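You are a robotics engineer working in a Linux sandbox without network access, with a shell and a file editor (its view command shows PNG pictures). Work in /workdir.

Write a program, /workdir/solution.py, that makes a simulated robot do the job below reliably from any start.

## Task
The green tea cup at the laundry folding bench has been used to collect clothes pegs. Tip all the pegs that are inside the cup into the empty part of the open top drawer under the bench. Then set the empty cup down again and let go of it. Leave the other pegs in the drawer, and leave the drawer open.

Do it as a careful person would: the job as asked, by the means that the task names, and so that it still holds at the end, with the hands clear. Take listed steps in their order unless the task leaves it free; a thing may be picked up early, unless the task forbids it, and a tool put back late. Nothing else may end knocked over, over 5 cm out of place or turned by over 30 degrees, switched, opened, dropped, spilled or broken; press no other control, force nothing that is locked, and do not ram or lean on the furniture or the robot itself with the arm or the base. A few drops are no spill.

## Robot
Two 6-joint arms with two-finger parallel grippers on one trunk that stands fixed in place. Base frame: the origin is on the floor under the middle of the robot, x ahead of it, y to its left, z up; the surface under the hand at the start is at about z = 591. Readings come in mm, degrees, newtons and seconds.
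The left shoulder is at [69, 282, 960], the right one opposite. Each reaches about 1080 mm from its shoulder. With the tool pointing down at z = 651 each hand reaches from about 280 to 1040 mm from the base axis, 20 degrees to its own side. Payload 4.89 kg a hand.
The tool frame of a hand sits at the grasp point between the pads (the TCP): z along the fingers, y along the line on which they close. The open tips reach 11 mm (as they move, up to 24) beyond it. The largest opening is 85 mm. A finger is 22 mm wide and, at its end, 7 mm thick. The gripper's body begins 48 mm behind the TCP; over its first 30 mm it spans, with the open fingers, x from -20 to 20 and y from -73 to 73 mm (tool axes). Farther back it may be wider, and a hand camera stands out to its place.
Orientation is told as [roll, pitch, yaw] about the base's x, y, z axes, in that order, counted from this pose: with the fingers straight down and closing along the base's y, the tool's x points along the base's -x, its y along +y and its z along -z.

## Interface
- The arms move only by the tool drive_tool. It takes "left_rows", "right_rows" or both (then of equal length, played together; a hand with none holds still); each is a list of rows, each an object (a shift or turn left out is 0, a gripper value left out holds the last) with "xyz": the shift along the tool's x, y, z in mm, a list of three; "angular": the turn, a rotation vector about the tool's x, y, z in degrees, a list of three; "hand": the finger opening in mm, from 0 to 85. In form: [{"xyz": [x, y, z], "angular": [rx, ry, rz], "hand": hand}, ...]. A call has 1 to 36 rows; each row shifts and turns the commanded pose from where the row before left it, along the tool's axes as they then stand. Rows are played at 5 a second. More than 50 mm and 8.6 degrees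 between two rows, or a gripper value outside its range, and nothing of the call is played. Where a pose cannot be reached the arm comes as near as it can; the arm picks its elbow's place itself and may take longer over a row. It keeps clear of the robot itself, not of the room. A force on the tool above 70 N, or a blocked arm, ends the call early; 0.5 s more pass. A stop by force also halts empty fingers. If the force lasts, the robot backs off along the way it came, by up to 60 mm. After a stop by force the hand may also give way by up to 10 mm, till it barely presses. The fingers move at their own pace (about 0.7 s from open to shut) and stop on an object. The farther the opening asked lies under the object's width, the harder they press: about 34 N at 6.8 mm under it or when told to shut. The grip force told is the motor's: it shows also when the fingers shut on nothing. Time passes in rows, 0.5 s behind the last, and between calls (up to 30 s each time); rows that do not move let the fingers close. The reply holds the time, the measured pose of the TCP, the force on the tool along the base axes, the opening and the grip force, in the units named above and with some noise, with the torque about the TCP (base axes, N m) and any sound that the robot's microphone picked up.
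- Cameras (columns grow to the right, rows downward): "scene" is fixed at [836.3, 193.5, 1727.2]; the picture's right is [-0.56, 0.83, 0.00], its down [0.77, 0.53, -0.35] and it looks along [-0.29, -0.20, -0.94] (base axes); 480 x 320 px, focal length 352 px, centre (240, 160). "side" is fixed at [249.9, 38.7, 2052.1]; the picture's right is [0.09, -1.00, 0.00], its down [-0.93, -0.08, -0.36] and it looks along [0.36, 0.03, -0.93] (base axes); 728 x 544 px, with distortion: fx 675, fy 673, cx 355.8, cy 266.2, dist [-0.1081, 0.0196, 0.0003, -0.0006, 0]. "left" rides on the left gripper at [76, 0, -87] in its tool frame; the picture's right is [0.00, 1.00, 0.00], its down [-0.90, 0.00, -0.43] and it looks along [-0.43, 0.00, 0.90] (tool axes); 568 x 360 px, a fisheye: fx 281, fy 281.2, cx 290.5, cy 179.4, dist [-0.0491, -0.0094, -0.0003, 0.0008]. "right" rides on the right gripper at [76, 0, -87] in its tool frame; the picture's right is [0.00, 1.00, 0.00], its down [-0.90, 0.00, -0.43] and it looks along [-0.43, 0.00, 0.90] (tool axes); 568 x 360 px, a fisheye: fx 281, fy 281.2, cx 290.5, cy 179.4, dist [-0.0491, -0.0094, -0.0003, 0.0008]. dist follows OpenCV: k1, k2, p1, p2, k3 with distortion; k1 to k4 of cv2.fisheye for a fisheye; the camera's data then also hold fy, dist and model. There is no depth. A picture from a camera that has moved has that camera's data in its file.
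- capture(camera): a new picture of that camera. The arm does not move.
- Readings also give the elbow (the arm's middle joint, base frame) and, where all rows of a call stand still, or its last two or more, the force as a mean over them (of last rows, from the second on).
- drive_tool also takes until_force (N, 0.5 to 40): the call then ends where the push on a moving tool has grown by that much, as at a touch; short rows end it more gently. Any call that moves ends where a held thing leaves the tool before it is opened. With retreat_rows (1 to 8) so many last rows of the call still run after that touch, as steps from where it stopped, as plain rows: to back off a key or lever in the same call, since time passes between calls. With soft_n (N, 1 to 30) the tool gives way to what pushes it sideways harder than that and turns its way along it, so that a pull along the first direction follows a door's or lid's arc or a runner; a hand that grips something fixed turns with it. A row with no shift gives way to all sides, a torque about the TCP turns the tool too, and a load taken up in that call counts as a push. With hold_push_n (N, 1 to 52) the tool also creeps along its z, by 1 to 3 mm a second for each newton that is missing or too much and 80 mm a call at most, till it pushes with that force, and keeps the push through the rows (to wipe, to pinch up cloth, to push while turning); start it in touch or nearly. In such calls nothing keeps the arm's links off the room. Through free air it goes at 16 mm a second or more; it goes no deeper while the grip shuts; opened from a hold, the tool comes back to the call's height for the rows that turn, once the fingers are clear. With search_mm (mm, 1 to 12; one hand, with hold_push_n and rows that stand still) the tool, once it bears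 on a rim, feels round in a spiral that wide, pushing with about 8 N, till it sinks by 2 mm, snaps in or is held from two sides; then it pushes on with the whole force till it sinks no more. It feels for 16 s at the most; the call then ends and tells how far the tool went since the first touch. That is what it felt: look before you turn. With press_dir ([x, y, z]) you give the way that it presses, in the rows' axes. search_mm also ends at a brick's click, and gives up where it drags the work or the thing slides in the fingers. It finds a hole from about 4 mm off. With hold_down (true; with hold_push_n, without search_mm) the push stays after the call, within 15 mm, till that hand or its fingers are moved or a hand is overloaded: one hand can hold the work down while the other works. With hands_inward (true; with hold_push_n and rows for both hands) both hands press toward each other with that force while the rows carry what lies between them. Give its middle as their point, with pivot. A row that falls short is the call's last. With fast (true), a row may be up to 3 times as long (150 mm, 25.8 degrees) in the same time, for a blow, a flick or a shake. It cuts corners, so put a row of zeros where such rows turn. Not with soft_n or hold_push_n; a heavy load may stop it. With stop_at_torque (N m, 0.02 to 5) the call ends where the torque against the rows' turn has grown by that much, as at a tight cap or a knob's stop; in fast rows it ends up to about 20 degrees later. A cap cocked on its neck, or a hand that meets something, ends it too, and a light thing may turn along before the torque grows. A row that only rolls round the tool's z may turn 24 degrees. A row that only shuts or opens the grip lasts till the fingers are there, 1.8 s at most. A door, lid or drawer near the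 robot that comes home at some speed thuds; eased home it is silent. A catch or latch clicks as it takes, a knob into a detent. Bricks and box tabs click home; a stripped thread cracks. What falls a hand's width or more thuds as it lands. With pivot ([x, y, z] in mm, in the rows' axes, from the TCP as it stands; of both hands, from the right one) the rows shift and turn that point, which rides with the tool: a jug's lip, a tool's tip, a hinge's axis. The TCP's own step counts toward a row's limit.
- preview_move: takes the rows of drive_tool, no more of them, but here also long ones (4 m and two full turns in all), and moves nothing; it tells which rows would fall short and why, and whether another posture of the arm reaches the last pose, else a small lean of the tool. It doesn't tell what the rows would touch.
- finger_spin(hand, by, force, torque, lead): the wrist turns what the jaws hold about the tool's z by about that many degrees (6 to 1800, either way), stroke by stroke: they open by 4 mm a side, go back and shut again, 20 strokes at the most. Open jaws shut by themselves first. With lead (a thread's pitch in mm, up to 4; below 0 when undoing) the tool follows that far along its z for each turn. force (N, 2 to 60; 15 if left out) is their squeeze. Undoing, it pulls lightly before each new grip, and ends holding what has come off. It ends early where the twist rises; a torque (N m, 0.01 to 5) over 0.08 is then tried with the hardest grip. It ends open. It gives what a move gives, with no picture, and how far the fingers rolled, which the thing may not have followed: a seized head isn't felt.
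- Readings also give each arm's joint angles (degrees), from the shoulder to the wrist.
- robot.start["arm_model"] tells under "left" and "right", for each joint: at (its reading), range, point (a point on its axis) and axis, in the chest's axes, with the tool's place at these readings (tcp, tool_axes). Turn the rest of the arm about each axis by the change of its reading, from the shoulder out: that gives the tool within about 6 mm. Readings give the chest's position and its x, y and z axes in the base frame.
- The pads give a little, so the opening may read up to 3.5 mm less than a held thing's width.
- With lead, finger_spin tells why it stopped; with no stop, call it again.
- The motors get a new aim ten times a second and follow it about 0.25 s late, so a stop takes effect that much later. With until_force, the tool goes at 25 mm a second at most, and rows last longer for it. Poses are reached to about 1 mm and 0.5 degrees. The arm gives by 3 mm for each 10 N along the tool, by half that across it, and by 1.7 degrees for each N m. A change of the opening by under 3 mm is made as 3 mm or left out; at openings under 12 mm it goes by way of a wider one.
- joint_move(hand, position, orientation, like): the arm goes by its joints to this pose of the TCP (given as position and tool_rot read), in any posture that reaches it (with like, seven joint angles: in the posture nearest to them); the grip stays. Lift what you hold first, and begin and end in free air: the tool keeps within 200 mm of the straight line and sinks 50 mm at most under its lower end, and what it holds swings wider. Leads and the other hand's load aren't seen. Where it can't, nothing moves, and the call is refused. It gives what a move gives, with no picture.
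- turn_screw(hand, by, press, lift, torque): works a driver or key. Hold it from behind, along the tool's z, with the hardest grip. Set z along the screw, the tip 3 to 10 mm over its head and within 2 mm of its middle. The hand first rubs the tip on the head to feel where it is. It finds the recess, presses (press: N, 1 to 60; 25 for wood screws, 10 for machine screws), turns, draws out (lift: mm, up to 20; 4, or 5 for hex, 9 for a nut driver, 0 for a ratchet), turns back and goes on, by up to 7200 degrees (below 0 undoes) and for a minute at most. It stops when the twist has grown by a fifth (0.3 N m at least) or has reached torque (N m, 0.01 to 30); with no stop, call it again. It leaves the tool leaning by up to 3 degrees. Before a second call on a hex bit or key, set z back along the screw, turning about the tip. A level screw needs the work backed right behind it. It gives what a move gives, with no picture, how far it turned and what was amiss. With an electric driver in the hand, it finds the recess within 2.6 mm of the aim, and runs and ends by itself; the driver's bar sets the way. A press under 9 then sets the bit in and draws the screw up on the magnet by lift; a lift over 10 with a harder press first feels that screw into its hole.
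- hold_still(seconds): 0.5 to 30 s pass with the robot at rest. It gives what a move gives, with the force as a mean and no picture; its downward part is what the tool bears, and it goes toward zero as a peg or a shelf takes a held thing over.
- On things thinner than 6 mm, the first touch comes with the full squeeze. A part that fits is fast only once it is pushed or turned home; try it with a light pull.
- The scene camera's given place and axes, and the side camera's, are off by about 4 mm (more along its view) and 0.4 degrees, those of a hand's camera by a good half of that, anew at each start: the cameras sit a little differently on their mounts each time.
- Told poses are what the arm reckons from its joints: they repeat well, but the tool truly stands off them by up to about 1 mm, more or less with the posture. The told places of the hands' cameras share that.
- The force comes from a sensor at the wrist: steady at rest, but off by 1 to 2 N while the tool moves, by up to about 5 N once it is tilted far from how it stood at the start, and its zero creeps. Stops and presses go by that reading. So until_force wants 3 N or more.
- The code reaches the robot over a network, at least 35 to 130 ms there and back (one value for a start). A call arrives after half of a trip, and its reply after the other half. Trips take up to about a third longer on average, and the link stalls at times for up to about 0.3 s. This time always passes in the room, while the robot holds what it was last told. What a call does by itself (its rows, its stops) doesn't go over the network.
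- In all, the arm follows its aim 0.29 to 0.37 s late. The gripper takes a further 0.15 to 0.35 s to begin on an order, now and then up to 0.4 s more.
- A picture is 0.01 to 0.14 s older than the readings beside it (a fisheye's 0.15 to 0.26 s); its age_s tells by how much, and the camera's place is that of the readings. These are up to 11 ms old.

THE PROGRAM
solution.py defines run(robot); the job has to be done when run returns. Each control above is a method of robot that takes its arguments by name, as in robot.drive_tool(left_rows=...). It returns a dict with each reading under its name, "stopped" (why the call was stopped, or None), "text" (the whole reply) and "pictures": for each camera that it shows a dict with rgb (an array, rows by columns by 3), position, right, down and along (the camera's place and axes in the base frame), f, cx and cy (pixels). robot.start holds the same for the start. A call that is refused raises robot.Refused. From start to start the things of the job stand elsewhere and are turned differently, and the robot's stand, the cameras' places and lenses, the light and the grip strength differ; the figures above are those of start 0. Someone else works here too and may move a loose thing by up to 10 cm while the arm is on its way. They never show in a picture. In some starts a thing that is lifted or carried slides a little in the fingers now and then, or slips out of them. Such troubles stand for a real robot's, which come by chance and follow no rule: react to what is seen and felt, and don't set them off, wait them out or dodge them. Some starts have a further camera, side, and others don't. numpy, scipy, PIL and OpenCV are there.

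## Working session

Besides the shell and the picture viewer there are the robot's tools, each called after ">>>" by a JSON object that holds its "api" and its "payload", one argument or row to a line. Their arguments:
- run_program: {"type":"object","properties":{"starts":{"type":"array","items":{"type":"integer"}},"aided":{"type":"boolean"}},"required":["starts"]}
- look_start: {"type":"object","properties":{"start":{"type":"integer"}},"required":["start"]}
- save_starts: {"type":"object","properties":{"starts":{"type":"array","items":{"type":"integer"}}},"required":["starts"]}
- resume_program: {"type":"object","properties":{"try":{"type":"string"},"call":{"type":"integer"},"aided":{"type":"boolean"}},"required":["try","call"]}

Start 0 reads:
time: 0.0
left_position: [562.0, 316.5, 1125.0]
left_tool_rot: [0.0, 0.0, 0.0]
left_contact_force: [0.0, 0.0, 0.0]
left_ft_torque: [0.0, 0.0, 0.0]
left_opening: 85.1
left_grip_force: 0.1
left_joint angles: [-3.5, 0.4, 0.0, 92.2, 92.6, 90.0, -3.5]
left_elbow: [64.0, 413.1, 1385.1]
right_position: [534.4, -168.9, 1180.3]
right_tool_rot: [-0.3, -0.2, -0.1]
right_contact_force: [0.0, 0.0, 0.0]
right_ft_torque: [0.0, 0.0, 0.0]
right_opening: 85.1
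right_grip_force: 0.0
right_joint angles: [13.6, 4.0, 0.0, 80.4, 84.5, 90.3, 13.6]
right_elbow: [86.8, -406.1, 1384.1]
chest position: [-0.1, -0.0, 960.1]
chest axes: [[1.0, 0.0, 0.0], [0.0, 1.0, 0.0], [0.0, 0.0, 1.0]]
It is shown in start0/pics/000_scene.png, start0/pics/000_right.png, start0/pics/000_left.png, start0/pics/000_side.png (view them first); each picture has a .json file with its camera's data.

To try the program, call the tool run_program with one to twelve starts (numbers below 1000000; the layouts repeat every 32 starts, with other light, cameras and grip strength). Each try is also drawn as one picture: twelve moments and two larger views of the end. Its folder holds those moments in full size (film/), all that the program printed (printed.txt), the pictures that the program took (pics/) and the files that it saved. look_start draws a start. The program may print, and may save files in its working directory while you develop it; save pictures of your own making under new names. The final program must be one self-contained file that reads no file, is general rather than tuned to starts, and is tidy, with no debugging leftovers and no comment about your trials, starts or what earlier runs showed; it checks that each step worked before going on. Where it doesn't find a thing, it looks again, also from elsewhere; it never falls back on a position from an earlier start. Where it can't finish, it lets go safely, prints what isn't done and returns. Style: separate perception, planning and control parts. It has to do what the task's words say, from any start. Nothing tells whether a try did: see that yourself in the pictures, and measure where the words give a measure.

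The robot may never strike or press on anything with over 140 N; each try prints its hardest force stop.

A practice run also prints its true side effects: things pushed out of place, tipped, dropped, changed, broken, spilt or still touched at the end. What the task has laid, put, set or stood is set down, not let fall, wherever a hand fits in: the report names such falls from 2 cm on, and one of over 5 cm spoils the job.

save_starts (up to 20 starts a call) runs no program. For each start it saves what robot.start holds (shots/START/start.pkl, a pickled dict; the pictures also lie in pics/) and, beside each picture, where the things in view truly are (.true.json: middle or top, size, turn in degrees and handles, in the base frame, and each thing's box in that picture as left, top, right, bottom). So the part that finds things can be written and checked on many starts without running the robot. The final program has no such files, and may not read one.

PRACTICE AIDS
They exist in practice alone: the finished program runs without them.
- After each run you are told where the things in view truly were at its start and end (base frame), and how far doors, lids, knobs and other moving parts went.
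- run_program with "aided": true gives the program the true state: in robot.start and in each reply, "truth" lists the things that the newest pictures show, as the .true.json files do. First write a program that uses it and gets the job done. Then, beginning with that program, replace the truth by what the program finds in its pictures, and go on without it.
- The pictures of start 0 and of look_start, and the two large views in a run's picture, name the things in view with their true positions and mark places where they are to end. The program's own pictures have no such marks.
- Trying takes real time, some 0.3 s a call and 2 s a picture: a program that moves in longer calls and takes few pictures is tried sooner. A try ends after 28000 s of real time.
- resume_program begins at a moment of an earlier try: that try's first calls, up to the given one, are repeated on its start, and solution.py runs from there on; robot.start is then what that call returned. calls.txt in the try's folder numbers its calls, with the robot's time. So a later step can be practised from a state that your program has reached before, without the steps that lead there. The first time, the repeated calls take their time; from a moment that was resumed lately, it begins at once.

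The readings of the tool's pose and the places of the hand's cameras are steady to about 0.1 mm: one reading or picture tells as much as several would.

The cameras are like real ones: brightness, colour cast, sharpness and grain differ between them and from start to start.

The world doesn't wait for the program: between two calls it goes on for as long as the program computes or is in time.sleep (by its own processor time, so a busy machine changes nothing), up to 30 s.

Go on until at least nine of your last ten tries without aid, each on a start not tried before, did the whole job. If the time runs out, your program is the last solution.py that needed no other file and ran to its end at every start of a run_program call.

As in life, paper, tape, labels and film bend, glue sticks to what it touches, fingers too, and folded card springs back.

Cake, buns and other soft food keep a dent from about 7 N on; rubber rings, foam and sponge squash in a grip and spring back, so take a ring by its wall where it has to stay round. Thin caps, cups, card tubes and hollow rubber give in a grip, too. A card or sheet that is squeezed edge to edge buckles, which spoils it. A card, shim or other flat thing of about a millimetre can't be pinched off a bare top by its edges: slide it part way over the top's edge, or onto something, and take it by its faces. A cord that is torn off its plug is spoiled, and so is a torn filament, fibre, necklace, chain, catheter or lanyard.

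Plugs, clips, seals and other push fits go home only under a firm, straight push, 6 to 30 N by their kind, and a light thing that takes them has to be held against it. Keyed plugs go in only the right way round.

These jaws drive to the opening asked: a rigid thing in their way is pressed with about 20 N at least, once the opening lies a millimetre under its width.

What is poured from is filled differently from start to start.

```bash
cd /workdir; ls -laR . | head -50; cat start0/pics/*.json; nproc; python3 -V; python3 -c "import cv2,scipy,numpy;print(cv2.__version__,scipy.__version__,numpy.__version__)"; pip list 2>/dev/null
```

```text
.:
total 16
drwxr-xr-x  4 agent agent 4096 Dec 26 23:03 .
drwxr-xr-x 22 root  root  4096 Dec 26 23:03 ..
drwxr-xr-x  2 agent agent 4096 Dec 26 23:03 pics
drwxr-xr-x  3 agent agent 4096 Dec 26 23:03 start0

./pics:
total 8
drwxr-xr-x 2 agent agent 4096 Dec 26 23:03 .
drwxr-xr-x 4 agent agent 4096 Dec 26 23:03 ..

./start0:
total 12
drwxr-xr-x 3 agent agent 4096 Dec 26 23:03 .
drwxr-xr-x 4 agent agent 4096 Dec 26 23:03 ..
drwxr-xr-x 2 agent agent 4096 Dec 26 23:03 pics

./start0/pics:
total 1396
drwxr-xr-x 2 agent agent   4096 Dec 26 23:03 .
drwxr-xr-x 3 agent agent   4096 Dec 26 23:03 ..
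-rw-r--r-- 1 agent agent    266 Jan  1  1970 000_left.json
-rw-r--r-- 1 agent agent 292552 Jan  1  1970 000_left.png
-rw-r--r-- 1 agent agent    270 Jan  1  1970 000_right.json
-rw-r--r-- 1 agent agent 304478 Jan  1  1970 000_right.png
-rw-r--r-- 1 agent agent    196 Jan  1  1970 000_scene.json
-rw-r--r-- 1 agent agent 235503 Jan  1  1970 000_scene.png
-rw-r--r-- 1 agent agent    272 Jan  1  1970 000_side.json
-rw-r--r-- 1 agent agent 564109 Jan  1  1970 000_side.png
{"position": [485.2, 316.1, 1211.6], "right": [0.0007, 1.0, 0.0004], "down": [0.9029, -0.0008, 0.43], "along": [0.4299, 0.0, -0.9029], "f": 281.0, "cx": 290.5, "cy": 179.4, "fy": 281.2, "dist": [-0.0491, -0.0094, -0.0003, 0.0008], "model": "fisheye", "age_s": 0.171}{"position": [457.7, -168.4, 1267.7], "right": [0.002, 1.0, -0.0039], "down": [0.9015, -0.0, 0.4328], "along": [0.4328, -0.0043, -0.9015], "f": 281.0, "cx": 290.5, "cy": 179.4, "fy": 281.2, "dist": [-0.0491, -0.0094, -0.0003, 0.0008], "model": "fisheye", "age_s": 0.162}{"position": [836.3, 193.5, 1727.2], "right": [-0.5647, 0.8253, 0.0], "down": [0.7738, 0.5295, -0.3475], "along": [-0.2868, -0.1962, -0.9377], "f": 352.4, "cx": 240.0, "cy": 160.0, "age_s": 0.092}{"position": [249.9, 38.7, 2052.1], "right": [0.0856, -0.9963, 0.0], "down": [-0.9286, -0.0797, -0.3625], "along": [0.3612, 0.031, -0.932], "f": 675.0, "cx": 355.8, "cy": 266.2, "fy": 673.0, "dist": [-0.1081, 0.0196, 0.0003, -0.0006, 0], "model": "radial", "age_s": 0.113}2
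Python 3.13.15
4.12.0 1.16.1 2.3.5
```

View /workdir/start0/pics/000_scene.png

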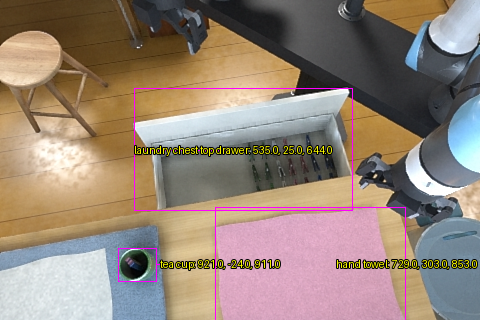

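View /workdir/start0/pics/000_side.png

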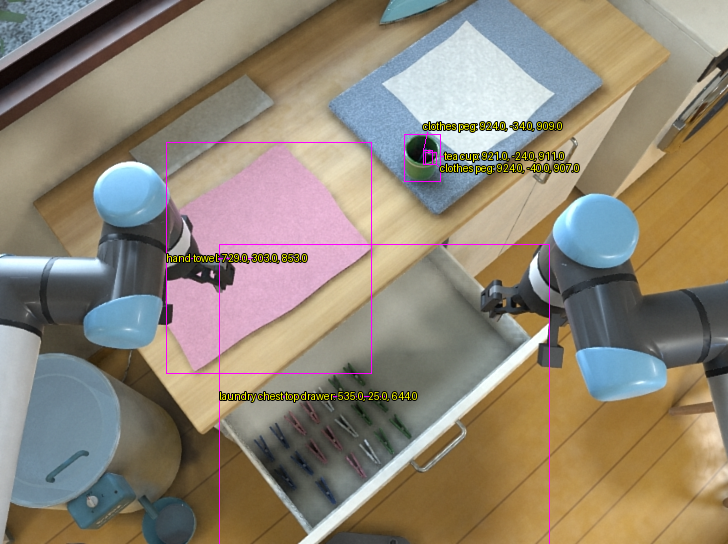

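View /workdir/start0/pics/000_left.png

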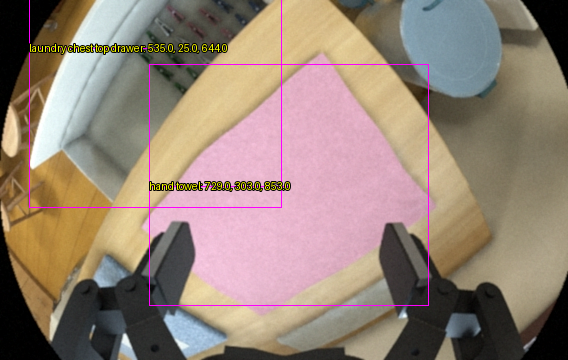

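View /workdir/start0/pics/000_right.png

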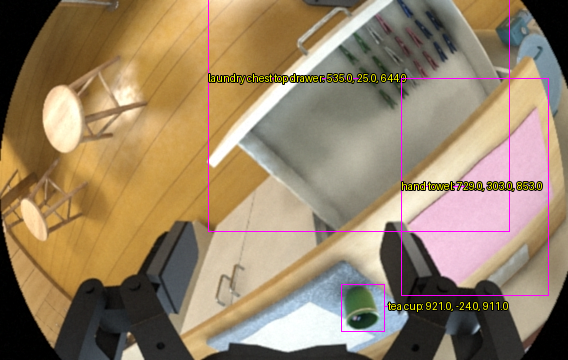

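>>> {"api": "save_starts", "payload": {
  "starts": [0,1,2,3,4,5,6,7,8,9,10,11,12,13,14,15,16,17,18,19]
}}

```text
shots/0: start.pkl, pics/000_scene.true.json, pics/000_right.true.json, pics/000_left.true.json, pics/000_side.true.json
shots/1: start.pkl, pics/000_scene.true.json, pics/000_right.true.json, pics/000_left.true.json, pics/000_side.true.json
shots/2: start.pkl, pics/000_scene.true.json, pics/000_right.true.json, pics/000_left.true.json, pics/000_side.true.json
shots/3: start.pkl, pics/000_scene.true.json, pics/000_right.true.json, pics/000_left.true.json, pics/000_side.true.json
shots/4: start.pkl, pics/000_scene.true.json, pics/000_right.true.json, pics/000_left.true.json, pics/000_side.true.json
shots/5: start.pkl, pics/000_scene.true.json, pics/000_right.true.json, pics/000_left.true.json, pics/000_side.true.json
shots/6: start.pkl, pics/000_scene.true.json, pics/000_right.true.json, pics/000_left.true.json, pics/000_side.true.json
shots/7: start.pkl, pics/000_scene.true.json, pics/000_right.true.json, pics/000_left.true.json, pics/000_side.true.json
shots/8: start.pkl, pics/000_scene.true.json, pics/000_right.true.json, pics/000_left.true.json, pics/000_side.true.json
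shots/9: start.pkl, pics/000_scene.true.json, pics/000_right.true.json, pics/000_left.true.json, pics/000_side.true.json
shots/10: start.pkl, pics/000_scene.true.json, pics/000_right.true.json, pics/000_left.true.json, pics/000_side.true.json
shots/11: start.pkl, pics/000_scene.true.json, pics/000_right.true.json, pics/000_left.true.json, pics/000_side.true.json
shots/12: start.pkl, pics/000_scene.true.json, pics/000_right.true.json, pics/000_left.true.json, pics/000_side.true.json
shots/13: start.pkl, pics/000_scene.true.json, pics/000_right.true.json, pics/000_left.true.json, pics/000_side.true.json
shots/14: start.pkl, pics/000_scene.true.json, pics/000_right.true.json, pics/000_left.true.json, pics/000_side.true.json
shots/15: start.pkl, pics/000_scene.true.json, pics/000_right.true.json, pics/000_left.true.json, pics/000_side.true.json
shots/16: start.pkl, pics/000_scene.true.json, pics/000_right.true.json, pics/000_left.true.json, pics/000_side.true.json
shots/17: start.pkl, pics/000_scene.true.json, pics/000_right.true.json, pics/000_left.true.json, pics/000_side.true.json
shots/18: start.pkl, pics/000_scene.true.json, pics/000_right.true.json, pics/000_left.true.json, pics/000_side.true.json
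shots/19: start.pkl, pics/000_scene.true.json, pics/000_right.true.json, pics/000_left.true.json, pics/000_side.true.json
```

```bash
cd /workdir; ls shots/0 shots/0/pics shots/1/pics; for f in shots/0/pics/*.true.json; do echo $f; cat $f; echo; done; python3 -c "
import pickle
s=pickle.load(open('shots/0/start.pkl','rb'))
for k,v in s.items():
    if k=='pictures':
        for c,p in v.items(): print(c,{a:(b if a!='rgb' else b.shape) for a,b in p.items()})
    else: print(k,':',v)
"
```

```text
shots/0:
pics
start.pkl

shots/0/pics:
000_left.json
000_left.png
000_left.true.json
000_right.json
000_right.png
000_right.true.json
000_scene.json
000_scene.png
000_scene.true.json
000_side.json
000_side.png
000_side.true.json

shots/1/pics:
000_left.json
000_left.png
000_left.true.json
000_right.json
000_right.png
000_right.true.json
000_scene.json
000_scene.png
000_scene.true.json
000_side.json
000_side.png
000_side.true.json
shots/0/pics/000_left.true.json
{"time_s": 0.0, "things": [{"name": "tea cup", "centre": [921.0, -24.0, 911.0], "size": [68.0, 65.0, 78.0], "yaw": 62.0, "tilt": 0, "foot_top_z": [872.0, 950.0]}, {"name": "laundry chest top drawer", "centre": [535.0, 25.0, 644.0], "handles": [[395.0, -115.0, 711.0]], "moves": "slides", "axis": [-0.71, -0.71, 0.0], "now": 300.0, "shut_open": [0.0, 420.0], "box": [29, -105, 281, 207]}, {"name": "clothes peg", "centre": [924.0, -34.0, 909.0], "size": [9.0, 60.0, 11.0], "yaw": 83.0, "tilt": 90, "foot_top_z": [878.0, 939.0]}, {"name": "clothes peg", "centre": [924.0, -40.0, 907.0], "size": [9.0, 60.0, 11.0], "yaw": 83.0, "tilt": 90, "foot_top_z": [877.0, 937.0]}, {"name": "hand towel", "centre": [729.0, 303.0, 853.0], "corners": [[751.0, 57.0, 854.0], [974.0, 261.0, 854.0], [705.0, 561.0, 854.0], [483.0, 358.0, 853.0]], "top_z":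 855.0, "own_corners": [[705.0, 561.0, 854.0], [483.0, 358.0, 853.0], [751.0, 57.0, 854.0], [974.0, 261.0, 854.0]], "lies_open": 1.0, "box": [149, 64, 428, 305]}]}
shots/0/pics/000_right.true.json
{"time_s": 0.0, "things": [{"name": "tea cup", "centre": [921.0, -24.0, 911.0], "size": [68.0, 65.0, 78.0], "yaw": 62.0, "tilt": 0, "foot_top_z": [872.0, 950.0], "box": [341, 284, 384, 331]}, {"name": "laundry chest top drawer", "centre": [535.0, 25.0, 644.0], "handles": [[395.0, -115.0, 711.0]], "moves": "slides", "axis": [-0.71, -0.71, 0.0], "now": 300.0, "shut_open": [0.0, 420.0], "box": [208, -78, 509, 231]}, {"name": "clothes peg", "centre": [924.0, -34.0, 909.0], "size": [9.0, 60.0, 11.0], "yaw": 83.0, "tilt": 90, "foot_top_z": [878.0, 939.0]}, {"name": "clothes peg", "centre": [924.0, -40.0, 907.0], "size": [9.0, 60.0, 11.0], "yaw": 83.0, "tilt": 90, "foot_top_z": [877.0, 937.0]}, {"name": "hand towel", "centre": [729.0, 303.0, 853.0], "corners": [[751.0, 57.0, 854.0], [974.0, 261.0, 854.0], [705.0, 561.0, 854.0], [483.0, 358.0, 853.0]], "top_z": 855.0, "own_corners": [[705.0, 561.0, 854.0], [483.0, 358.0, 853.0], [751.0, 57.0, 854.0], [974.0, 261.0, 854.0]], "lies_open": 1.0, "box": [401, 78, 548, 295]}]}
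shots/0/pics/000_scene.true.json
{"time_s": 0.0, "things": [{"name": "tea cup", "centre": [921.0, -24.0, 911.0], "size": [68.0, 65.0, 78.0], "yaw": 62.0, "tilt": 0, "foot_top_z": [872.0, 950.0], "box": [118, 248, 156, 281]}, {"name": "laundry chest top drawer", "centre": [535.0, 25.0, 644.0], "handles": [[395.0, -115.0, 711.0]], "moves": "slides", "axis": [-0.71, -0.71, 0.0], "now": 300.0, "shut_open": [0.0, 420.0], "box": [134, 88, 352, 210]}, {"name": "clothes peg", "centre": [924.0, -34.0, 909.0], "size": [9.0, 60.0, 11.0], "yaw": 83.0, "tilt": 90, "foot_top_z": [878.0, 939.0]}, {"name": "clothes peg", "centre": [924.0, -40.0, 907.0], "size": [9.0, 60.0, 11.0], "yaw": 83.0, "tilt": 90, "foot_top_z": [877.0, 937.0]}, {"name": "hand towel", "centre": [729.0, 303.0, 853.0], "corners": [[751.0, 57.0, 854.0], [974.0, 261.0, 854.0], [705.0, 561.0, 854.0], [483.0, 358.0, 853.0]], "top_z": 855.0, "own_corners": [[705.0, 561.0, 854.0], [483.0, 358.0, 853.0], [751.0, 57.0, 854.0], [974.0, 261.0, 854.0]], "lies_open": 1.0, "box": [215, 207, 405, 320]}]}
shots/0/pics/000_side.true.json
{"time_s": 0.0, "things": [{"name": "tea cup", "centre": [921.0, -24.0, 911.0], "size": [68.0, 65.0, 78.0], "yaw": 62.0, "tilt": 0, "foot_top_z": [872.0, 950.0], "box": [404, 134, 440, 181]}, {"name": "laundry chest top drawer", "centre": [535.0, 25.0, 644.0], "handles": [[395.0, -115.0, 711.0]], "moves": "slides", "axis": [-0.71, -0.71, 0.0], "now": 300.0, "shut_open": [0.0, 420.0], "box": [219, 244, 549, 552]}, {"name": "clothes peg", "centre": [924.0, -34.0, 909.0], "size": [9.0, 60.0, 11.0], "yaw": 83.0, "tilt": 90, "foot_top_z": [878.0, 939.0], "box": [423, 150, 432, 164]}, {"name": "clothes peg", "centre": [924.0, -40.0, 907.0], "size": [9.0, 60.0, 11.0], "yaw": 83.0, "tilt": 90, "foot_top_z":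 [877.0, 937.0], "box": [425, 152, 436, 164]}, {"name": "hand towel", "centre": [729.0, 303.0, 853.0], "corners": [[751.0, 57.0, 854.0], [974.0, 261.0, 854.0], [705.0, 561.0, 854.0], [483.0, 358.0, 853.0]], "top_z": 855.0, "own_corners": [[705.0, 561.0, 854.0], [483.0, 358.0, 853.0], [751.0, 57.0, 854.0], [974.0, 261.0, 854.0]], "lies_open": 1.0, "box": [166, 142, 371, 373]}]}
stopped : None
text : time: 0.0
left_position: [562.0, 316.5, 1125.0]
left_tool_rot: [0.0, 0.0, 0.0]
left_contact_force: [0.0, 0.0, 0.0]
left_ft_torque: [0.0, 0.0, 0.0]
left_opening: 85.1
left_grip_force: 0.1
left_joint angles: [-3.5, 0.4, 0.0, 92.2, 92.6, 90.0, -3.5]
left_elbow: [64.0, 413.1, 1385.1]
right_position: [534.4, -168.9, 1180.3]
right_tool_rot: [-0.3, -0.2, -0.1]
right_contact_force: [0.0, 0.0, 0.0]
right_ft_torque: [0.0, 0.0, 0.0]
right_opening: 85.1
right_grip_force: 0.0
right_joint angles: [13.6, 4.0, 0.0, 80.4, 84.5, 90.3, 13.6]
right_elbow: [86.8, -406.1, 1384.1]
chest position: [-0.1, -0.0, 960.1]
chest axes: [[1.0, 0.0, 0.0], [0.0, 1.0, 0.0], [0.0, 0.0, 1.0]]
time : 0.0
left_position : [562.0, 316.5, 1125.0]
left_tool_rot : [0.0, 0.0, 0.0]
left_contact_force : [0.0, 0.0, 0.0]
left_ft_torque : [0.0, 0.0, 0.0]
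left_opening : 85.1
left_grip_force : 0.1
left_joint angles : [-3.5, 0.4, 0.0, 92.2, 92.6, 90.0, -3.5]
left_elbow : [64.0, 413.1, 1385.1]
right_position : [534.4, -168.9, 1180.3]
right_tool_rot : [-0.3, -0.2, -0.1]
right_contact_force : [0.0, 0.0, 0.0]
right_ft_torque : [0.0, 0.0, 0.0]
right_opening : 85.1
right_grip_force : 0.0
right_joint angles : [13.6, 4.0, 0.0, 80.4, 84.5, 90.3, 13.6]
right_elbow : [86.8, -406.1, 1384.1]
chest position : [-0.1, -0.0, 960.1]
chest axes : [[1.0, 0.0, 0.0], [0.0, 1.0, 0.0], [0.0, 0.0, 1.0]]
scene {'position': array([ 836.3,  193.5, 1727.2]), 'right': array([-0.5647,  0.8253,  0.    ]), 'down': array([ 0.7738,  0.5295, -0.3475]), 'along': array([-0.2868, -0.1962, -0.9377]), 'f': 352.4, 'cx': 240.0, 'cy': 160.0, 'age_s': 0.092, 'rgb': (320, 480, 3)}
right {'position': array([ 457.7, -168.4, 1267.7]), 'right': array([ 0.002 ,  1.    , -0.0039]), 'down': array([ 0.9015, -0.    ,  0.4328]), 'along': array([ 0.4328, -0.0043, -0.9015]), 'f': 281.0, 'cx': 290.5, 'cy': 179.4, 'fy': 281.2, 'dist': array([-0.0491, -0.0094, -0.0003,  0.0008]), 'model': 'fisheye', 'age_s': 0.162, 'rgb': (360, 568, 3)}
left {'position': array([ 485.2,  316.1, 1211.6]), 'right': array([7.e-04, 1.e+00, 4.e-04]), 'down': array([ 9.029e-01, -8.000e-04,  4.300e-01]), 'along': array([ 0.4299,  0.    , -0.9029]), 'f': 281.0, 'cx': 290.5, 'cy': 179.4, 'fy': 281.2, 'dist': array([-0.0491, -0.0094, -0.0003,  0.0008]), 'model': 'fisheye', 'age_s': 0.171, 'rgb': (360, 568, 3)}
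side {'position': array([ 249.9,   38.7, 2052.1]), 'right': array([ 0.0856, -0.9963,  0.    ]), 'down': array([-0.9286, -0.0797, -0.3625]), 'along': array([ 0.3612,  0.031 , -0.932 ]), 'f': 675.0, 'cx': 355.8, 'cy': 266.2, 'fy': 673.0, 'dist': array([-0.1081,  0.0196,  0.0003, -0.0006,  0.    ]), 'model': 'radial', 'age_s': 0.113, 'rgb': (544, 728, 3)}
arm_model : {'left': {'at': [-3.53, 0.43, 0.0, 92.22, 92.63, 89.96, -3.54], 'range': [[-170.0, 170.0], [-95.0, 112.0], [0.0, 0.0], [2.0, 164.0], [-66.0, 273.0], [-170.0, 170.0], [-175.0, 175.0]], 'point': [[60.0, 420.0, 0.0], [68.5, 282.3, 0.0], [68.5, 282.3, 0.0], [63.6, 413.2, 425.0], [454.4, 437.4, 406.9], [462.3, 310.6, 406.9], [562.1, 316.7, 306.8]], 'axis': [[0.0, 0.0, -1.0], [-0.0617, 0.9981, 0.0], [0.0, 0.0, 0.0], [-0.0617, 0.9981, 0.0], [0.0617, -0.9981, 0.0], [0.9981, 0.0617, -0.0003], [0.0002, 0.0007, 1.0]], 'slides': [False, False, False, False, False, False, False], 'tcp': [562.0, 316.6, 164.8], 'tool_axes': [[-1.0, 0.0001, 0.0002], [0.0001, 1.0, -0.0007], [-0.0002, -0.0007, -1.0]]}, 'right': {'at': [13.57, 3.99, 0.0, 80.44, 84.52, 90.3, 13.65], 'range': [[-170.0, 170.0], [-95.0, 112.0], [0.0, 0.0], [2.0, 164.0], [-66.0, 273.0], [-170.0, 170.0], [-175.0, 175.0]], 'point': [[60.0, -420.0, 0.0], [27.6, -285.9, 0.0], [27.6, -285.9, 0.0], [87.1, -406.3, 424.0], [466.3, -314.7, 462.0], [436.5, -191.2, 462.0], [534.0, -168.2, 362.2]], 'axis': [[0.0, 0.0, 1.0], [-0.2347, 0.9721, 0.0], [0.0, 0.0, 0.0], [-0.2347, 0.9721, 0.0], [0.2347, -0.9721, 0.0], [-0.9721, -0.2347, -0.0017], [0.0029, -0.0046, -1.0]], 'slides': [False, False, False, False, False, False, False], 'tcp': [534.4, -168.9, 220.2], 'tool_axes': [[-1.0, 0.0013, -0.0029], [0.0013, 1.0, -0.0046], [0.0029, -0.0046, -1.0]]}}
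```

>>> {"api": "save_starts", "payload": {
  "starts": [20,21,22,23,24,25,26,27,28,29,30,31,32,33,34,35,36,37,38,39]
}}

```text
shots/20: start.pkl, pics/000_scene.true.json, pics/000_right.true.json, pics/000_left.true.json, pics/000_side.true.json
shots/21: start.pkl, pics/000_scene.true.json, pics/000_right.true.json, pics/000_left.true.json, pics/000_side.true.json
shots/22: start.pkl, pics/000_scene.true.json, pics/000_right.true.json, pics/000_left.true.json, pics/000_side.true.json
shots/23: start.pkl, pics/000_scene.true.json, pics/000_right.true.json, pics/000_left.true.json, pics/000_side.true.json
shots/24: start.pkl, pics/000_scene.true.json, pics/000_right.true.json, pics/000_left.true.json, pics/000_side.true.json
shots/25: start.pkl, pics/000_scene.true.json, pics/000_right.true.json, pics/000_left.true.json, pics/000_side.true.json
shots/26: start.pkl, pics/000_scene.true.json, pics/000_right.true.json, pics/000_left.true.json, pics/000_side.true.json
shots/27: start.pkl, pics/000_scene.true.json, pics/000_right.true.json, pics/000_left.true.json, pics/000_side.true.json
shots/28: start.pkl, pics/000_scene.true.json, pics/000_right.true.json, pics/000_left.true.json, pics/000_side.true.json
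shots/29: start.pkl, pics/000_scene.true.json, pics/000_right.true.json, pics/000_left.true.json, pics/000_side.true.json
shots/30: start.pkl, pics/000_scene.true.json, pics/000_right.true.json, pics/000_left.true.json, pics/000_side.true.json
shots/31: start.pkl, pics/000_scene.true.json, pics/000_right.true.json, pics/000_left.true.json, pics/000_side.true.json
shots/32: start.pkl, pics/000_scene.true.json, pics/000_right.true.json, pics/000_left.true.json, pics/000_side.true.json
shots/33: start.pkl, pics/000_scene.true.json, pics/000_right.true.json, pics/000_left.true.json, pics/000_side.true.json
shots/34: start.pkl, pics/000_scene.true.json, pics/000_right.true.json, pics/000_left.true.json, pics/000_side.true.json
shots/35: start.pkl, pics/000_scene.true.json, pics/000_right.true.json, pics/000_left.true.json, pics/000_side.true.json
shots/36: start.pkl, pics/000_scene.true.json, pics/000_right.true.json, pics/000_left.true.json, pics/000_side.true.json
shots/37: start.pkl, pics/000_scene.true.json, pics/000_right.true.json, pics/000_left.true.json, pics/000_side.true.json
shots/38: start.pkl, pics/000_scene.true.json, pics/000_right.true.json, pics/000_left.true.json, pics/000_side.true.json
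shots/39: start.pkl, pics/000_scene.true.json, pics/000_right.true.json, pics/000_left.true.json, pics/000_side.true.json
```

```bash
cd /workdir; mkdir -p tools v; cat > tools/summ.py <<'E'
import pickle,json,glob,sys,numpy as np
for i in sorted(int(x.split('/')[1]) for x in glob.glob('shots/*')):
    s=pickle.load(open(f'shots/{i}/start.pkl','rb'))
    th={}
    pegs=[]
    for f in glob.glob(f'shots/{i}/pics/*.true.json'):
        T=json.load(open(f))['things']
        p=[t for t in T if t['name']=='clothes peg']
        if len(p)>len(pegs): pegs=p
        for t in T: th[t['name']]=t
    c=th.get('tea cup',{}); d=th.get('laundry chest top drawer',{})
    print(i,list(s['pictures']).count('side'),'cup',c.get('centre'),c.get('size'),c.get('yaw'),'dr',d.get('centre'),d.get('handles'),d.get('axis'),d.get('now'),'pegs',len(pegs),[n for n in th if n not in('tea cup','laundry chest top drawer','clothes peg')],'chest',s['chest position'][2],s['left_position'],s['right_position'])
E
python3 tools/summ.py
```

```text
0 1 cup [921.0, -24.0, 911.0] [68.0, 65.0, 78.0] 62.0 dr [535.0, 25.0, 644.0] [[395.0, -115.0, 711.0]] [-0.71, -0.71, 0.0] 300.0 pegs 2 ['hand towel'] chest 960.1 [562.0, 316.5, 1125.0] [534.4, -168.9, 1180.3]
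1 1 cup [990.0, -69.0, 911.0] [68.0, 65.0, 78.0] 61.0 dr [535.0, -45.0, 644.0] [[395.0, -185.0, 711.0]] [-0.71, -0.71, 0.0] 300.0 pegs 2 ['hand towel'] chest 960.1 [516.6, 217.2, 1186.0] [553.0, -264.4, 1198.9]
2 1 cup [957.0, -75.0, 911.0] [68.0, 65.0, 78.0] -157.0 dr [570.0, -10.0, 644.0] [[430.0, -150.0, 711.0]] [-0.71, -0.71, 0.0] 300.0 pegs 2 ['hand towel'] chest 959.9 [596.3, 299.7, 1134.7] [591.3, -322.6, 1145.5]
3 1 cup [906.0, -40.0, 911.0] [68.0, 65.0, 78.0] 177.0 dr [535.0, 25.0, 644.0] [[395.0, -115.0, 711.0]] [-0.71, -0.71, 0.0] 300.0 pegs 2 ['hand towel', 'clothes peg jaw'] chest 960.0 [563.7, 256.1, 1134.1] [539.3, -153.2, 1107.8]
4 1 cup [990.0, -55.0, 911.0] [68.0, 65.0, 78.0] -4.0 dr [535.0, -45.0, 644.0] [[395.0, -185.0, 711.0]] [-0.71, -0.71, 0.0] 300.0 pegs 0 ['hand towel'] chest 960.1 [525.1, 195.8, 1180.5] [600.1, -225.5, 1103.7]
5 1 cup [921.0, -58.0, 911.0] [68.0, 65.0, 78.0] -167.0 dr [535.0, 25.0, 644.0] [[395.0, -115.0, 711.0]] [-0.71, -0.71, 0.0] 300.0 pegs 2 ['hand towel'] chest 960.2 [498.1, 257.0, 1204.3] [532.0, -267.5, 1157.2]
6 1 cup [704.0, -650.0, 911.0] [68.0, 65.0, 78.0] -27.0 dr [396.0, -310.0, 644.0] [[198.0, -310.0, 711.0]] [-1.0, 0.0, 0.0] 300.0 pegs 2 ['clothes peg jaw'] chest 959.9 [384.1, -58.4, 1148.1] [408.3, -493.0, 1200.1]
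7 1 cup [897.0, -137.0, 911.0] [68.0, 65.0, 78.0] -94.0 dr [535.0, -45.0, 644.0] [[395.0, -185.0, 711.0]] [-0.71, -0.71, 0.0] 300.0 pegs 2 ['hand towel'] chest 959.9 [541.6, 142.6, 1097.9] [490.6, -269.5, 1184.4]
8 1 cup [914.0, -29.0, 911.0] [68.0, 65.0, 78.0] -35.0 dr [535.0, 25.0, 644.0] [[395.0, -115.0, 711.0]] [-0.71, -0.71, 0.0] 300.0 pegs 2 ['hand towel'] chest 960.0 [490.8, 270.5, 1182.5] [533.4, -172.5, 1155.3]
9 1 cup [1024.0, -27.0, 911.0] [68.0, 65.0, 78.0] 68.0 dr [605.0, 25.0, 644.0] [[465.0, -115.0, 711.0]] [-0.71, -0.71, 0.0] 300.0 pegs 2 [] chest 960.0 [493.9, 265.3, 1190.8] [576.0, -264.5, 1118.4]
10 1 cup [895.0, -62.0, 911.0] [68.0, 65.0, 78.0] 42.0 dr [535.0, 25.0, 644.0] [[395.0, -115.0, 711.0]] [-0.71, -0.71, 0.0] 300.0 pegs 2 ['hand towel', 'clothes peg jaw'] chest 960.0 [528.9, 186.3, 1166.9] [602.2, -280.8, 1164.2]
11 1 cup [955.0, -11.0, 911.0] [68.0, 65.0, 78.0] 93.0 dr [535.0, 25.0, 644.0] [[395.0, -115.0, 711.0]] [-0.71, -0.71, 0.0] 300.0 pegs 2 ['hand towel'] chest 960.1 [519.7, 209.9, 1183.5] [523.0, -201.9, 1187.5]
12 1 cup [923.0, -102.0, 911.0] [68.0, 65.0, 78.0] -25.0 dr [570.0, -10.0, 644.0] [[430.0, -150.0, 711.0]] [-0.71, -0.71, 0.0] 300.0 pegs 1 ['hand towel'] chest 959.9 [509.1, 234.8, 1186.2] [522.6, -202.1, 1145.8]
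13 1 cup [1008.0, -47.0, 911.0] [68.0, 65.0, 78.0] 10.0 dr [570.0, -10.0, 644.0] [[430.0, -150.0, 711.0]] [-0.71, -0.71, 0.0] 300.0 pegs 2 ['hand towel'] chest 959.9 [520.7, 206.3, 1146.1] [576.9, -272.4, 1101.9]
14 1 cup [1030.0, -25.0, 911.0] [68.0, 65.0, 78.0] 164.0 dr [570.0, -10.0, 644.0] [[430.0, -150.0, 711.0]] [-0.71, -0.71, 0.0] 300.0 pegs 2 ['hand towel'] chest 960.3 [499.1, 255.3, 1202.1] [526.8, -192.6, 1178.1]
15 1 cup [981.0, -27.0, 911.0] [68.0, 65.0, 78.0] -135.0 dr [570.0, -10.0, 644.0] [[430.0, -150.0, 711.0]] [-0.71, -0.71, 0.0] 300.0 pegs 1 ['hand towel'] chest 960.1 [579.9, 193.9, 1120.4] [651.6, -333.5, 1107.8]
16 1 cup [945.0, -62.0, 911.0] [68.0, 65.0, 78.0] -51.0 dr [570.0, -10.0, 644.0] [[430.0, -150.0, 711.0]] [-0.71, -0.71, 0.0] 300.0 pegs 0 ['hand towel'] chest 960.1 [528.9, 185.5, 1116.7] [520.1, -209.3, 1188.1]
17 1 cup [597.0, -618.0, 911.0] [68.0, 65.0, 78.0] -81.0 dr [396.0, -310.0, 644.0] [[198.0, -310.0, 711.0]] [-1.0, 0.0, 0.0] 300.0 pegs 2 ['clothes peg jaw'] chest 960.0 [381.4, -72.1, 1166.4] [443.7, -525.2, 1186.5]
18 1 cup [918.0, -31.0, 911.0] [68.0, 65.0, 78.0] -94.0 dr [535.0, 25.0, 644.0] [[395.0, -115.0, 711.0]] [-0.71, -0.71, 0.0] 300.0 pegs 1 ['hand towel'] chest 960.0 [531.7, 300.9, 1123.4] [569.1, -263.3, 1143.2]
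19 1 cup [957.0, -66.0, 911.0] [68.0, 65.0, 78.0] -116.0 dr [605.0, 25.0, 644.0] [[465.0, -115.0, 711.0]] [-0.71, -0.71, 0.0] 300.0 pegs 2 ['hand towel'] chest 960.2 [554.0, 217.4, 1168.6] [573.2, -243.1, 1164.8]
20 1 cup [1006.0, -4.0, 911.0] [68.0, 65.0, 78.0] -69.0 dr [605.0, 25.0, 644.0] [[465.0, -115.0, 711.0]] [-0.71, -0.71, 0.0] 300.0 pegs 2 ['hand towel'] chest 960.0 [488.3, 274.7, 1117.4] [625.5, -209.6, 1114.0]
21 1 cup [891.0, -66.0, 911.0] [68.0, 65.0, 78.0] 89.0 dr [535.0, 25.0, 644.0] [[395.0, -115.0, 711.0]] [-0.71, -0.71, 0.0] 300.0 pegs 2 ['hand towel'] chest 959.9 [526.3, 193.5, 1174.9] [582.9, -281.3, 1170.3]
22 1 cup [967.0, -54.0, 911.0] [68.0, 65.0, 78.0] -11.0 dr [535.0, -45.0, 644.0] [[395.0, -185.0, 711.0]] [-0.71, -0.71, 0.0] 300.0 pegs 2 ['hand towel'] chest 959.9 [534.8, 168.1, 1160.6] [589.4, -284.2, 1121.0]
23 1 cup [887.0, -120.0, 911.0] [68.0, 65.0, 78.0] 49.0 dr [535.0, -45.0, 644.0] [[395.0, -185.0, 711.0]] [-0.71, -0.71, 0.0] 300.0 pegs 2 ['hand towel'] chest 960.1 [546.1, 126.5, 1100.7] [545.9, -340.8, 1151.9]
24 1 cup [981.0, -47.0, 911.0] [68.0, 65.0, 78.0] 163.0 dr [605.0, 25.0, 644.0] [[465.0, -115.0, 711.0]] [-0.71, -0.71, 0.0] 300.0 pegs 2 ['hand towel'] chest 960.0 [518.3, 212.9, 1175.1] [497.0, -258.2, 1206.8]
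25 1 cup [561.0, -628.0, 911.0] [68.0, 65.0, 78.0] -96.0 dr [346.0, -310.0, 644.0] [[148.0, -310.0, 711.0]] [-1.0, 0.0, 0.0] 300.0 pegs 1 ['hand towel'] chest 960.0 [472.4, -44.4, 1160.2] [356.1, -483.6, 1126.0]
26 1 cup [989.0, -61.0, 911.0] [68.0, 65.0, 78.0] 52.0 dr [535.0, -45.0, 644.0] [[395.0, -185.0, 711.0]] [-0.71, -0.71, 0.0] 300.0 pegs 1 ['hand towel'] chest 960.0 [525.0, 196.3, 1144.8] [590.2, -329.0, 1147.7]
27 1 cup [985.0, -80.0, 911.0] [68.0, 65.0, 78.0] -58.0 dr [570.0, -10.0, 644.0] [[430.0, -150.0, 711.0]] [-0.71, -0.71, 0.0] 300.0 pegs 1 ['hand towel'] chest 959.9 [527.0, 190.7, 1158.6] [591.4, -221.4, 1131.1]
28 1 cup [1010.0, 62.0, 911.0] [68.0, 65.0, 78.0] -124.0 dr [570.0, 61.0, 644.0] [[430.0, -79.0, 711.0]] [-0.71, -0.71, 0.0] 300.0 pegs 2 ['hand towel'] chest 960.0 [614.8, 379.8, 1107.4] [524.0, -199.4, 1153.6]
29 1 cup [1008.0, -48.0, 911.0] [68.0, 65.0, 78.0] 176.0 dr [605.0, 25.0, 644.0] [[465.0, -115.0, 711.0]] [-0.71, -0.71, 0.0] 300.0 pegs 2 ['hand towel'] chest 960.0 [489.8, 273.0, 1120.9] [524.3, -197.0, 1180.9]
30 1 cup [981.0, -79.0, 911.0] [68.0, 65.0, 78.0] -64.0 dr [570.0, -10.0, 644.0] [[430.0, -150.0, 711.0]] [-0.71, -0.71, 0.0] 300.0 pegs 2 ['hand towel'] chest 959.9 [515.0, 220.8, 1140.0] [487.5, -277.4, 1182.9]
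31 1 cup [933.0, -81.0, 911.0] [68.0, 65.0, 78.0] -98.0 dr [570.0, -10.0, 644.0] [[430.0, -150.0, 711.0]] [-0.71, -0.71, 0.0] 300.0 pegs 1 ['hand towel'] chest 960.1 [546.8, 248.6, 1118.2] [508.0, -235.7, 1191.6]
32 1 cup [921.0, -24.0, 911.0] [68.0, 65.0, 78.0] 62.0 dr [535.0, 25.0, 644.0] [[395.0, -115.0, 711.0]] [-0.71, -0.71, 0.0] 300.0 pegs 2 ['hand towel'] chest 959.9 [521.0, 205.0, 1206.9] [602.7, -282.5, 1112.3]
33 1 cup [990.0, -69.0, 911.0] [68.0, 65.0, 78.0] 61.0 dr [535.0, -45.0, 644.0] [[395.0, -185.0, 711.0]] [-0.71, -0.71, 0.0] 300.0 pegs 2 ['hand towel'] chest 960.0 [558.7, 206.6, 1173.3] [505.6, -241.1, 1136.1]
34 1 cup [957.0, -75.0, 911.0] [68.0, 65.0, 78.0] -157.0 dr [570.0, -10.0, 644.0] [[430.0, -150.0, 711.0]] [-0.71, -0.71, 0.0] 300.0 pegs 2 ['hand towel'] chest 959.9 [525.7, 194.3, 1147.4] [572.7, -209.4, 1149.1]
35 1 cup [906.0, -40.0, 911.0] [68.0, 65.0, 78.0] 177.0 dr [535.0, 25.0, 644.0] [[395.0, -115.0, 711.0]] [-0.71, -0.71, 0.0] 300.0 pegs 2 ['hand towel'] chest 959.9 [528.2, 186.4, 1107.3] [537.7, -159.3, 1163.0]
36 1 cup [990.0, -55.0, 911.0] [68.0, 65.0, 78.0] -4.0 dr [535.0, -45.0, 644.0] [[395.0, -185.0, 711.0]] [-0.71, -0.71, 0.0] 300.0 pegs 2 ['hand towel'] chest 960.0 [529.7, 183.7, 1116.8] [582.0, -269.9, 1136.0]
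37 1 cup [921.0, -58.0, 911.0] [68.0, 65.0, 78.0] -167.0 dr [535.0, 25.0, 644.0] [[395.0, -115.0, 711.0]] [-0.71, -0.71, 0.0] 300.0 pegs 2 ['hand towel'] chest 959.8 [493.3, 266.0, 1160.4] [529.8, -182.1, 1167.3]
38 1 cup [704.0, -650.0, 911.0] [68.0, 65.0, 78.0] -27.0 dr [396.0, -310.0, 644.0] [[198.0, -310.0, 711.0]] [-1.0, 0.0, 0.0] 300.0 pegs 2 ['clothes peg jaw', 'handkerchief', 'ironing pad'] chest 960.2 [471.9, -41.8, 1177.5] [483.1, -593.2, 1127.9]
39 1 cup [897.0, -137.0, 911.0] [68.0, 65.0, 78.0] -94.0 dr [535.0, -45.0, 644.0] [[395.0, -185.0, 711.0]] [-0.71, -0.71, 0.0] 300.0 pegs 0 ['hand towel'] chest 959.9 [546.0, 128.7, 1103.7] [543.3, -254.6, 1196.7]
```

```bash
cd /workdir; cat > tools/mont.py <<'E'
import pickle,sys,numpy as np,cv2
cam=sys.argv[1]; ids=[int(a) for a in sys.argv[3:]]; nc=int(sys.argv[2])
ims=[]
for i in ids:
    s=pickle.load(open(f'shots/{i}/start.pkl','rb'))
    im=s['pictures'][cam]['rgb'][...,::-1].copy()
    cv2.putText(im,str(i),(5,20),0,0.7,(0,0,255),2)
    ims.append(im)
h=max(i.shape[0] for i in ims); w=max(i.shape[1] for i in ims)
nr=(len(ims)+nc-1)//nc
M=np.zeros((h*nr,w*nc,3),np.uint8)
for k,im in enumerate(ims): M[k//nc*h:k//nc*h+im.shape[0],k%nc*w:k%nc*w+im.shape[1]]=im
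cv2.imwrite(f'v/m_{cam}.png',M)
E
python3 tools/mont.py scene 4 1 2 3 4 5 6 7 9 12 17 25 28 30 33 38 39; python3 tools/mont.py side 3 1 2 6 9 17 25 28 33 38;  python3 - <<'E'
import pickle,json
for i in range(0,40,3):
    s=pickle.load(open(f'/workdir/shots/{i}/start.pkl','rb'))
    for c in ('scene','side','right'):
        p=s['pictures'][c]; print(i,c,p['rgb'].shape,p['position'],p['along'],p['f'],p.get('dist'),p.get('model'))
E
```

```text
0 scene (320, 480, 3) [ 836.3  193.5 1727.2] [-0.2868 -0.1962 -0.9377] 352.4 None None
0 side (544, 728, 3) [ 249.9   38.7 2052.1] [ 0.3612  0.031  -0.932 ] 675.0 [-0.1081  0.0196  0.0003 -0.0006  0.    ] radial
0 right (360, 568, 3) [ 457.7 -168.4 1267.7] [ 0.4328 -0.0043 -0.9015] 281.0 [-0.0491 -0.0094 -0.0003  0.0008] fisheye
3 scene (320, 480, 3) [1066.6 -322.9 1580.6] [-0.5356  0.4093 -0.7387] 333.9 None None
3 side (544, 728, 3) [ 760.1 -996.5 2158.7] [-0.0706  0.6629 -0.7454] 675.0 [-0.1081  0.0196  0.0003 -0.0006  0.    ] radial
3 right (360, 568, 3) [ 463.6 -152.2 1195.5] [ 4.306e-01  2.000e-04 -9.026e-01] 281.0 [-0.0491 -0.0094 -0.0003  0.0008] fisheye
6 scene (320, 480, 3) [ 710.3 -868.4 1603.8] [-0.259   0.548  -0.7954] 273.5 None None
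6 side (544, 728, 3) [ 524.1  -66.2 1728.5] [-0.0956 -0.4578 -0.8839] 673.4 [-0.1081  0.0196  0.0003 -0.0006  0.    ] radial
6 right (360, 568, 3) [ 333.2 -493.  1287.6] [ 0.43   -0.0028 -0.9028] 281.0 [-0.0491 -0.0094 -0.0003  0.0008] fisheye
9 scene (320, 480, 3) [ 926.  -423.  1637.3] [-0.2743  0.6131 -0.7409] 376.3 None None
9 side (544, 728, 3) [1370.8   97.8 1923.5] [-0.5608 -0.0608 -0.8257] 629.2 [-0.1081  0.0196  0.0003 -0.0006  0.    ] radial
9 right (360, 568, 3) [ 501.1 -264.3 1205.9] [ 0.4311 -0.0015 -0.9023] 281.0 [-0.0491 -0.0094 -0.0003  0.0008] fisheye
12 scene (320, 480, 3) [1138.1   40.8 1610.1] [-0.6002 -0.0119 -0.7997] 295.1 None None
12 side (544, 728, 3) [1565.8 -258.7 2212.5] [-0.5909  0.1531 -0.7921] 675.0 [-0.1081  0.0196  0.0003 -0.0006  0.    ] radial
12 right (360, 568, 3) [ 447.2 -203.  1233.6] [ 0.4302  0.001  -0.9028] 281.0 [-0.0491 -0.0094 -0.0003  0.0008] fisheye
15 scene (320, 480, 3) [1206.   -19.9 1577.2] [-0.6365 -0.0591 -0.769 ] 288.9 None None
15 side (544, 728, 3) [1601.7 -408.8 2156.8] [-0.6213  0.2056 -0.7561] 675.0 [-0.1081  0.0196  0.0003 -0.0006  0.    ] radial
15 right (360, 568, 3) [ 575.5 -334.4 1195.4] [ 0.4304  0.0013 -0.9026] 281.0 [-0.0491 -0.0094 -0.0003  0.0008] fisheye
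18 scene (320, 480, 3) [1071.7 -187.3 1603. ] [-0.562   0.1883 -0.8054] 277.0 None None
18 side (544, 728, 3) [1474.8 -360.  2211.5] [-0.5599  0.2204 -0.7987] 675.0 [-0.1081  0.0196  0.0003 -0.0006  0.    ] radial
18 right (360, 568, 3) [ 494.2 -262.6 1231. ] [ 0.4293  0.     -0.9031] 281.0 [-0.0491 -0.0094 -0.0003  0.0008] fisheye
21 scene (320, 480, 3) [ 932.6  -96.1 2064.3] [-0.2854  0.0344 -0.9578] 399.5 None None
21 side (544, 728, 3) [1220.1 -157.9 1482.6] [-0.7477  0.1086 -0.6551] 509.6 [-0.1081  0.0196  0.0003 -0.0006  0.    ] radial
21 right (360, 568, 3) [ 507.9 -281.5 1257.6] [ 4.301e-01  6.000e-04 -9.028e-01] 281.0 [-0.0491 -0.0094 -0.0003  0.0008] fisheye
24 scene (320, 480, 3) [1131.4 -482.  1471.3] [-0.583   0.5543 -0.5941] 377.9 None None
24 side (544, 728, 3) [1247.1  228.  1471.2] [-0.7272 -0.2788 -0.6272] 502.0 [-0.1081  0.0196  0.0003 -0.0006  0.    ] radial
24 right (360, 568, 3) [ 421.7 -258.3 1294.4] [ 0.4306  0.0011 -0.9026] 281.0 [-0.0491 -0.0094 -0.0003  0.0008] fisheye
27 scene (320, 480, 3) [1031.5 -440.3 1596.1] [-0.4097  0.538  -0.7367] 370.0 None None
27 side (544, 728, 3) [1578.3 -500.6 2180.6] [-0.5881  0.2755 -0.7604] 675.0 [-0.1081  0.0196  0.0003 -0.0006  0.    ] radial
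27 right (360, 568, 3) [ 515.2 -220.4 1218.8] [ 4.305e-01  8.000e-04 -9.025e-01] 281.0 [-0.0491 -0.0094 -0.0003  0.0008] fisheye
30 scene (320, 480, 3) [ 904.8  -56.1 1744.5] [-0.2799  0.0527 -0.9586] 255.7 None None
30 side (544, 728, 3) [ 854.3 -758.2 1377.8] [-0.1931  0.871  -0.4517] 606.1 [-0.1081  0.0196  0.0003 -0.0006  0.    ] radial
30 right (360, 568, 3) [ 411.1 -277.6 1270.2] [ 4.313e-01 -9.000e-04 -9.022e-01] 281.0 [-0.0491 -0.0094 -0.0003  0.0008] fisheye
33 scene (320, 480, 3) [1053.9 -437.4 1593.5] [-0.4657  0.4956 -0.7331] 354.8 None None
33 side (544, 728, 3) [1406.9  -51.9 1889.9] [-0.6205  0.0286 -0.7837] 621.8 [-0.1081  0.0196  0.0003 -0.0006  0.    ] radial
33 right (360, 568, 3) [ 429.2 -240.7 1223.7] [ 0.4295  0.0023 -0.9031] 281.0 [-0.0491 -0.0094 -0.0003  0.0008] fisheye
36 scene (320, 480, 3) [1027.3  -86.6 1729.4] [-0.4175  0.0231 -0.9084] 254.9 None None
36 side (544, 728, 3) [ 205.4   51.9 2050.4] [ 0.4111 -0.1048 -0.9055] 673.4 [-0.1081  0.0196  0.0003 -0.0006  0.    ] radial
36 right (360, 568, 3) [ 506.  -268.8 1224. ] [ 4.320e-01  7.000e-04 -9.019e-01] 281.0 [-0.0491 -0.0094 -0.0003  0.0008] fisheye
39 scene (320, 480, 3) [1158.1 -450.8 1457.9] [-0.6685  0.4422 -0.5979] 356.5 None None
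39 side (544, 728, 3) [1530.1 -717.4 2067.2] [-0.6007  0.4052 -0.6892] 675.0 [-0.1081  0.0196  0.0003 -0.0006  0.    ] radial
39 right (360, 568, 3) [ 468.1 -254.2 1284.5] [ 4.294e-01  1.000e-04 -9.031e-01] 281.0 [-0.0491 -0.0094 -0.0003  0.0008] fisheye
```

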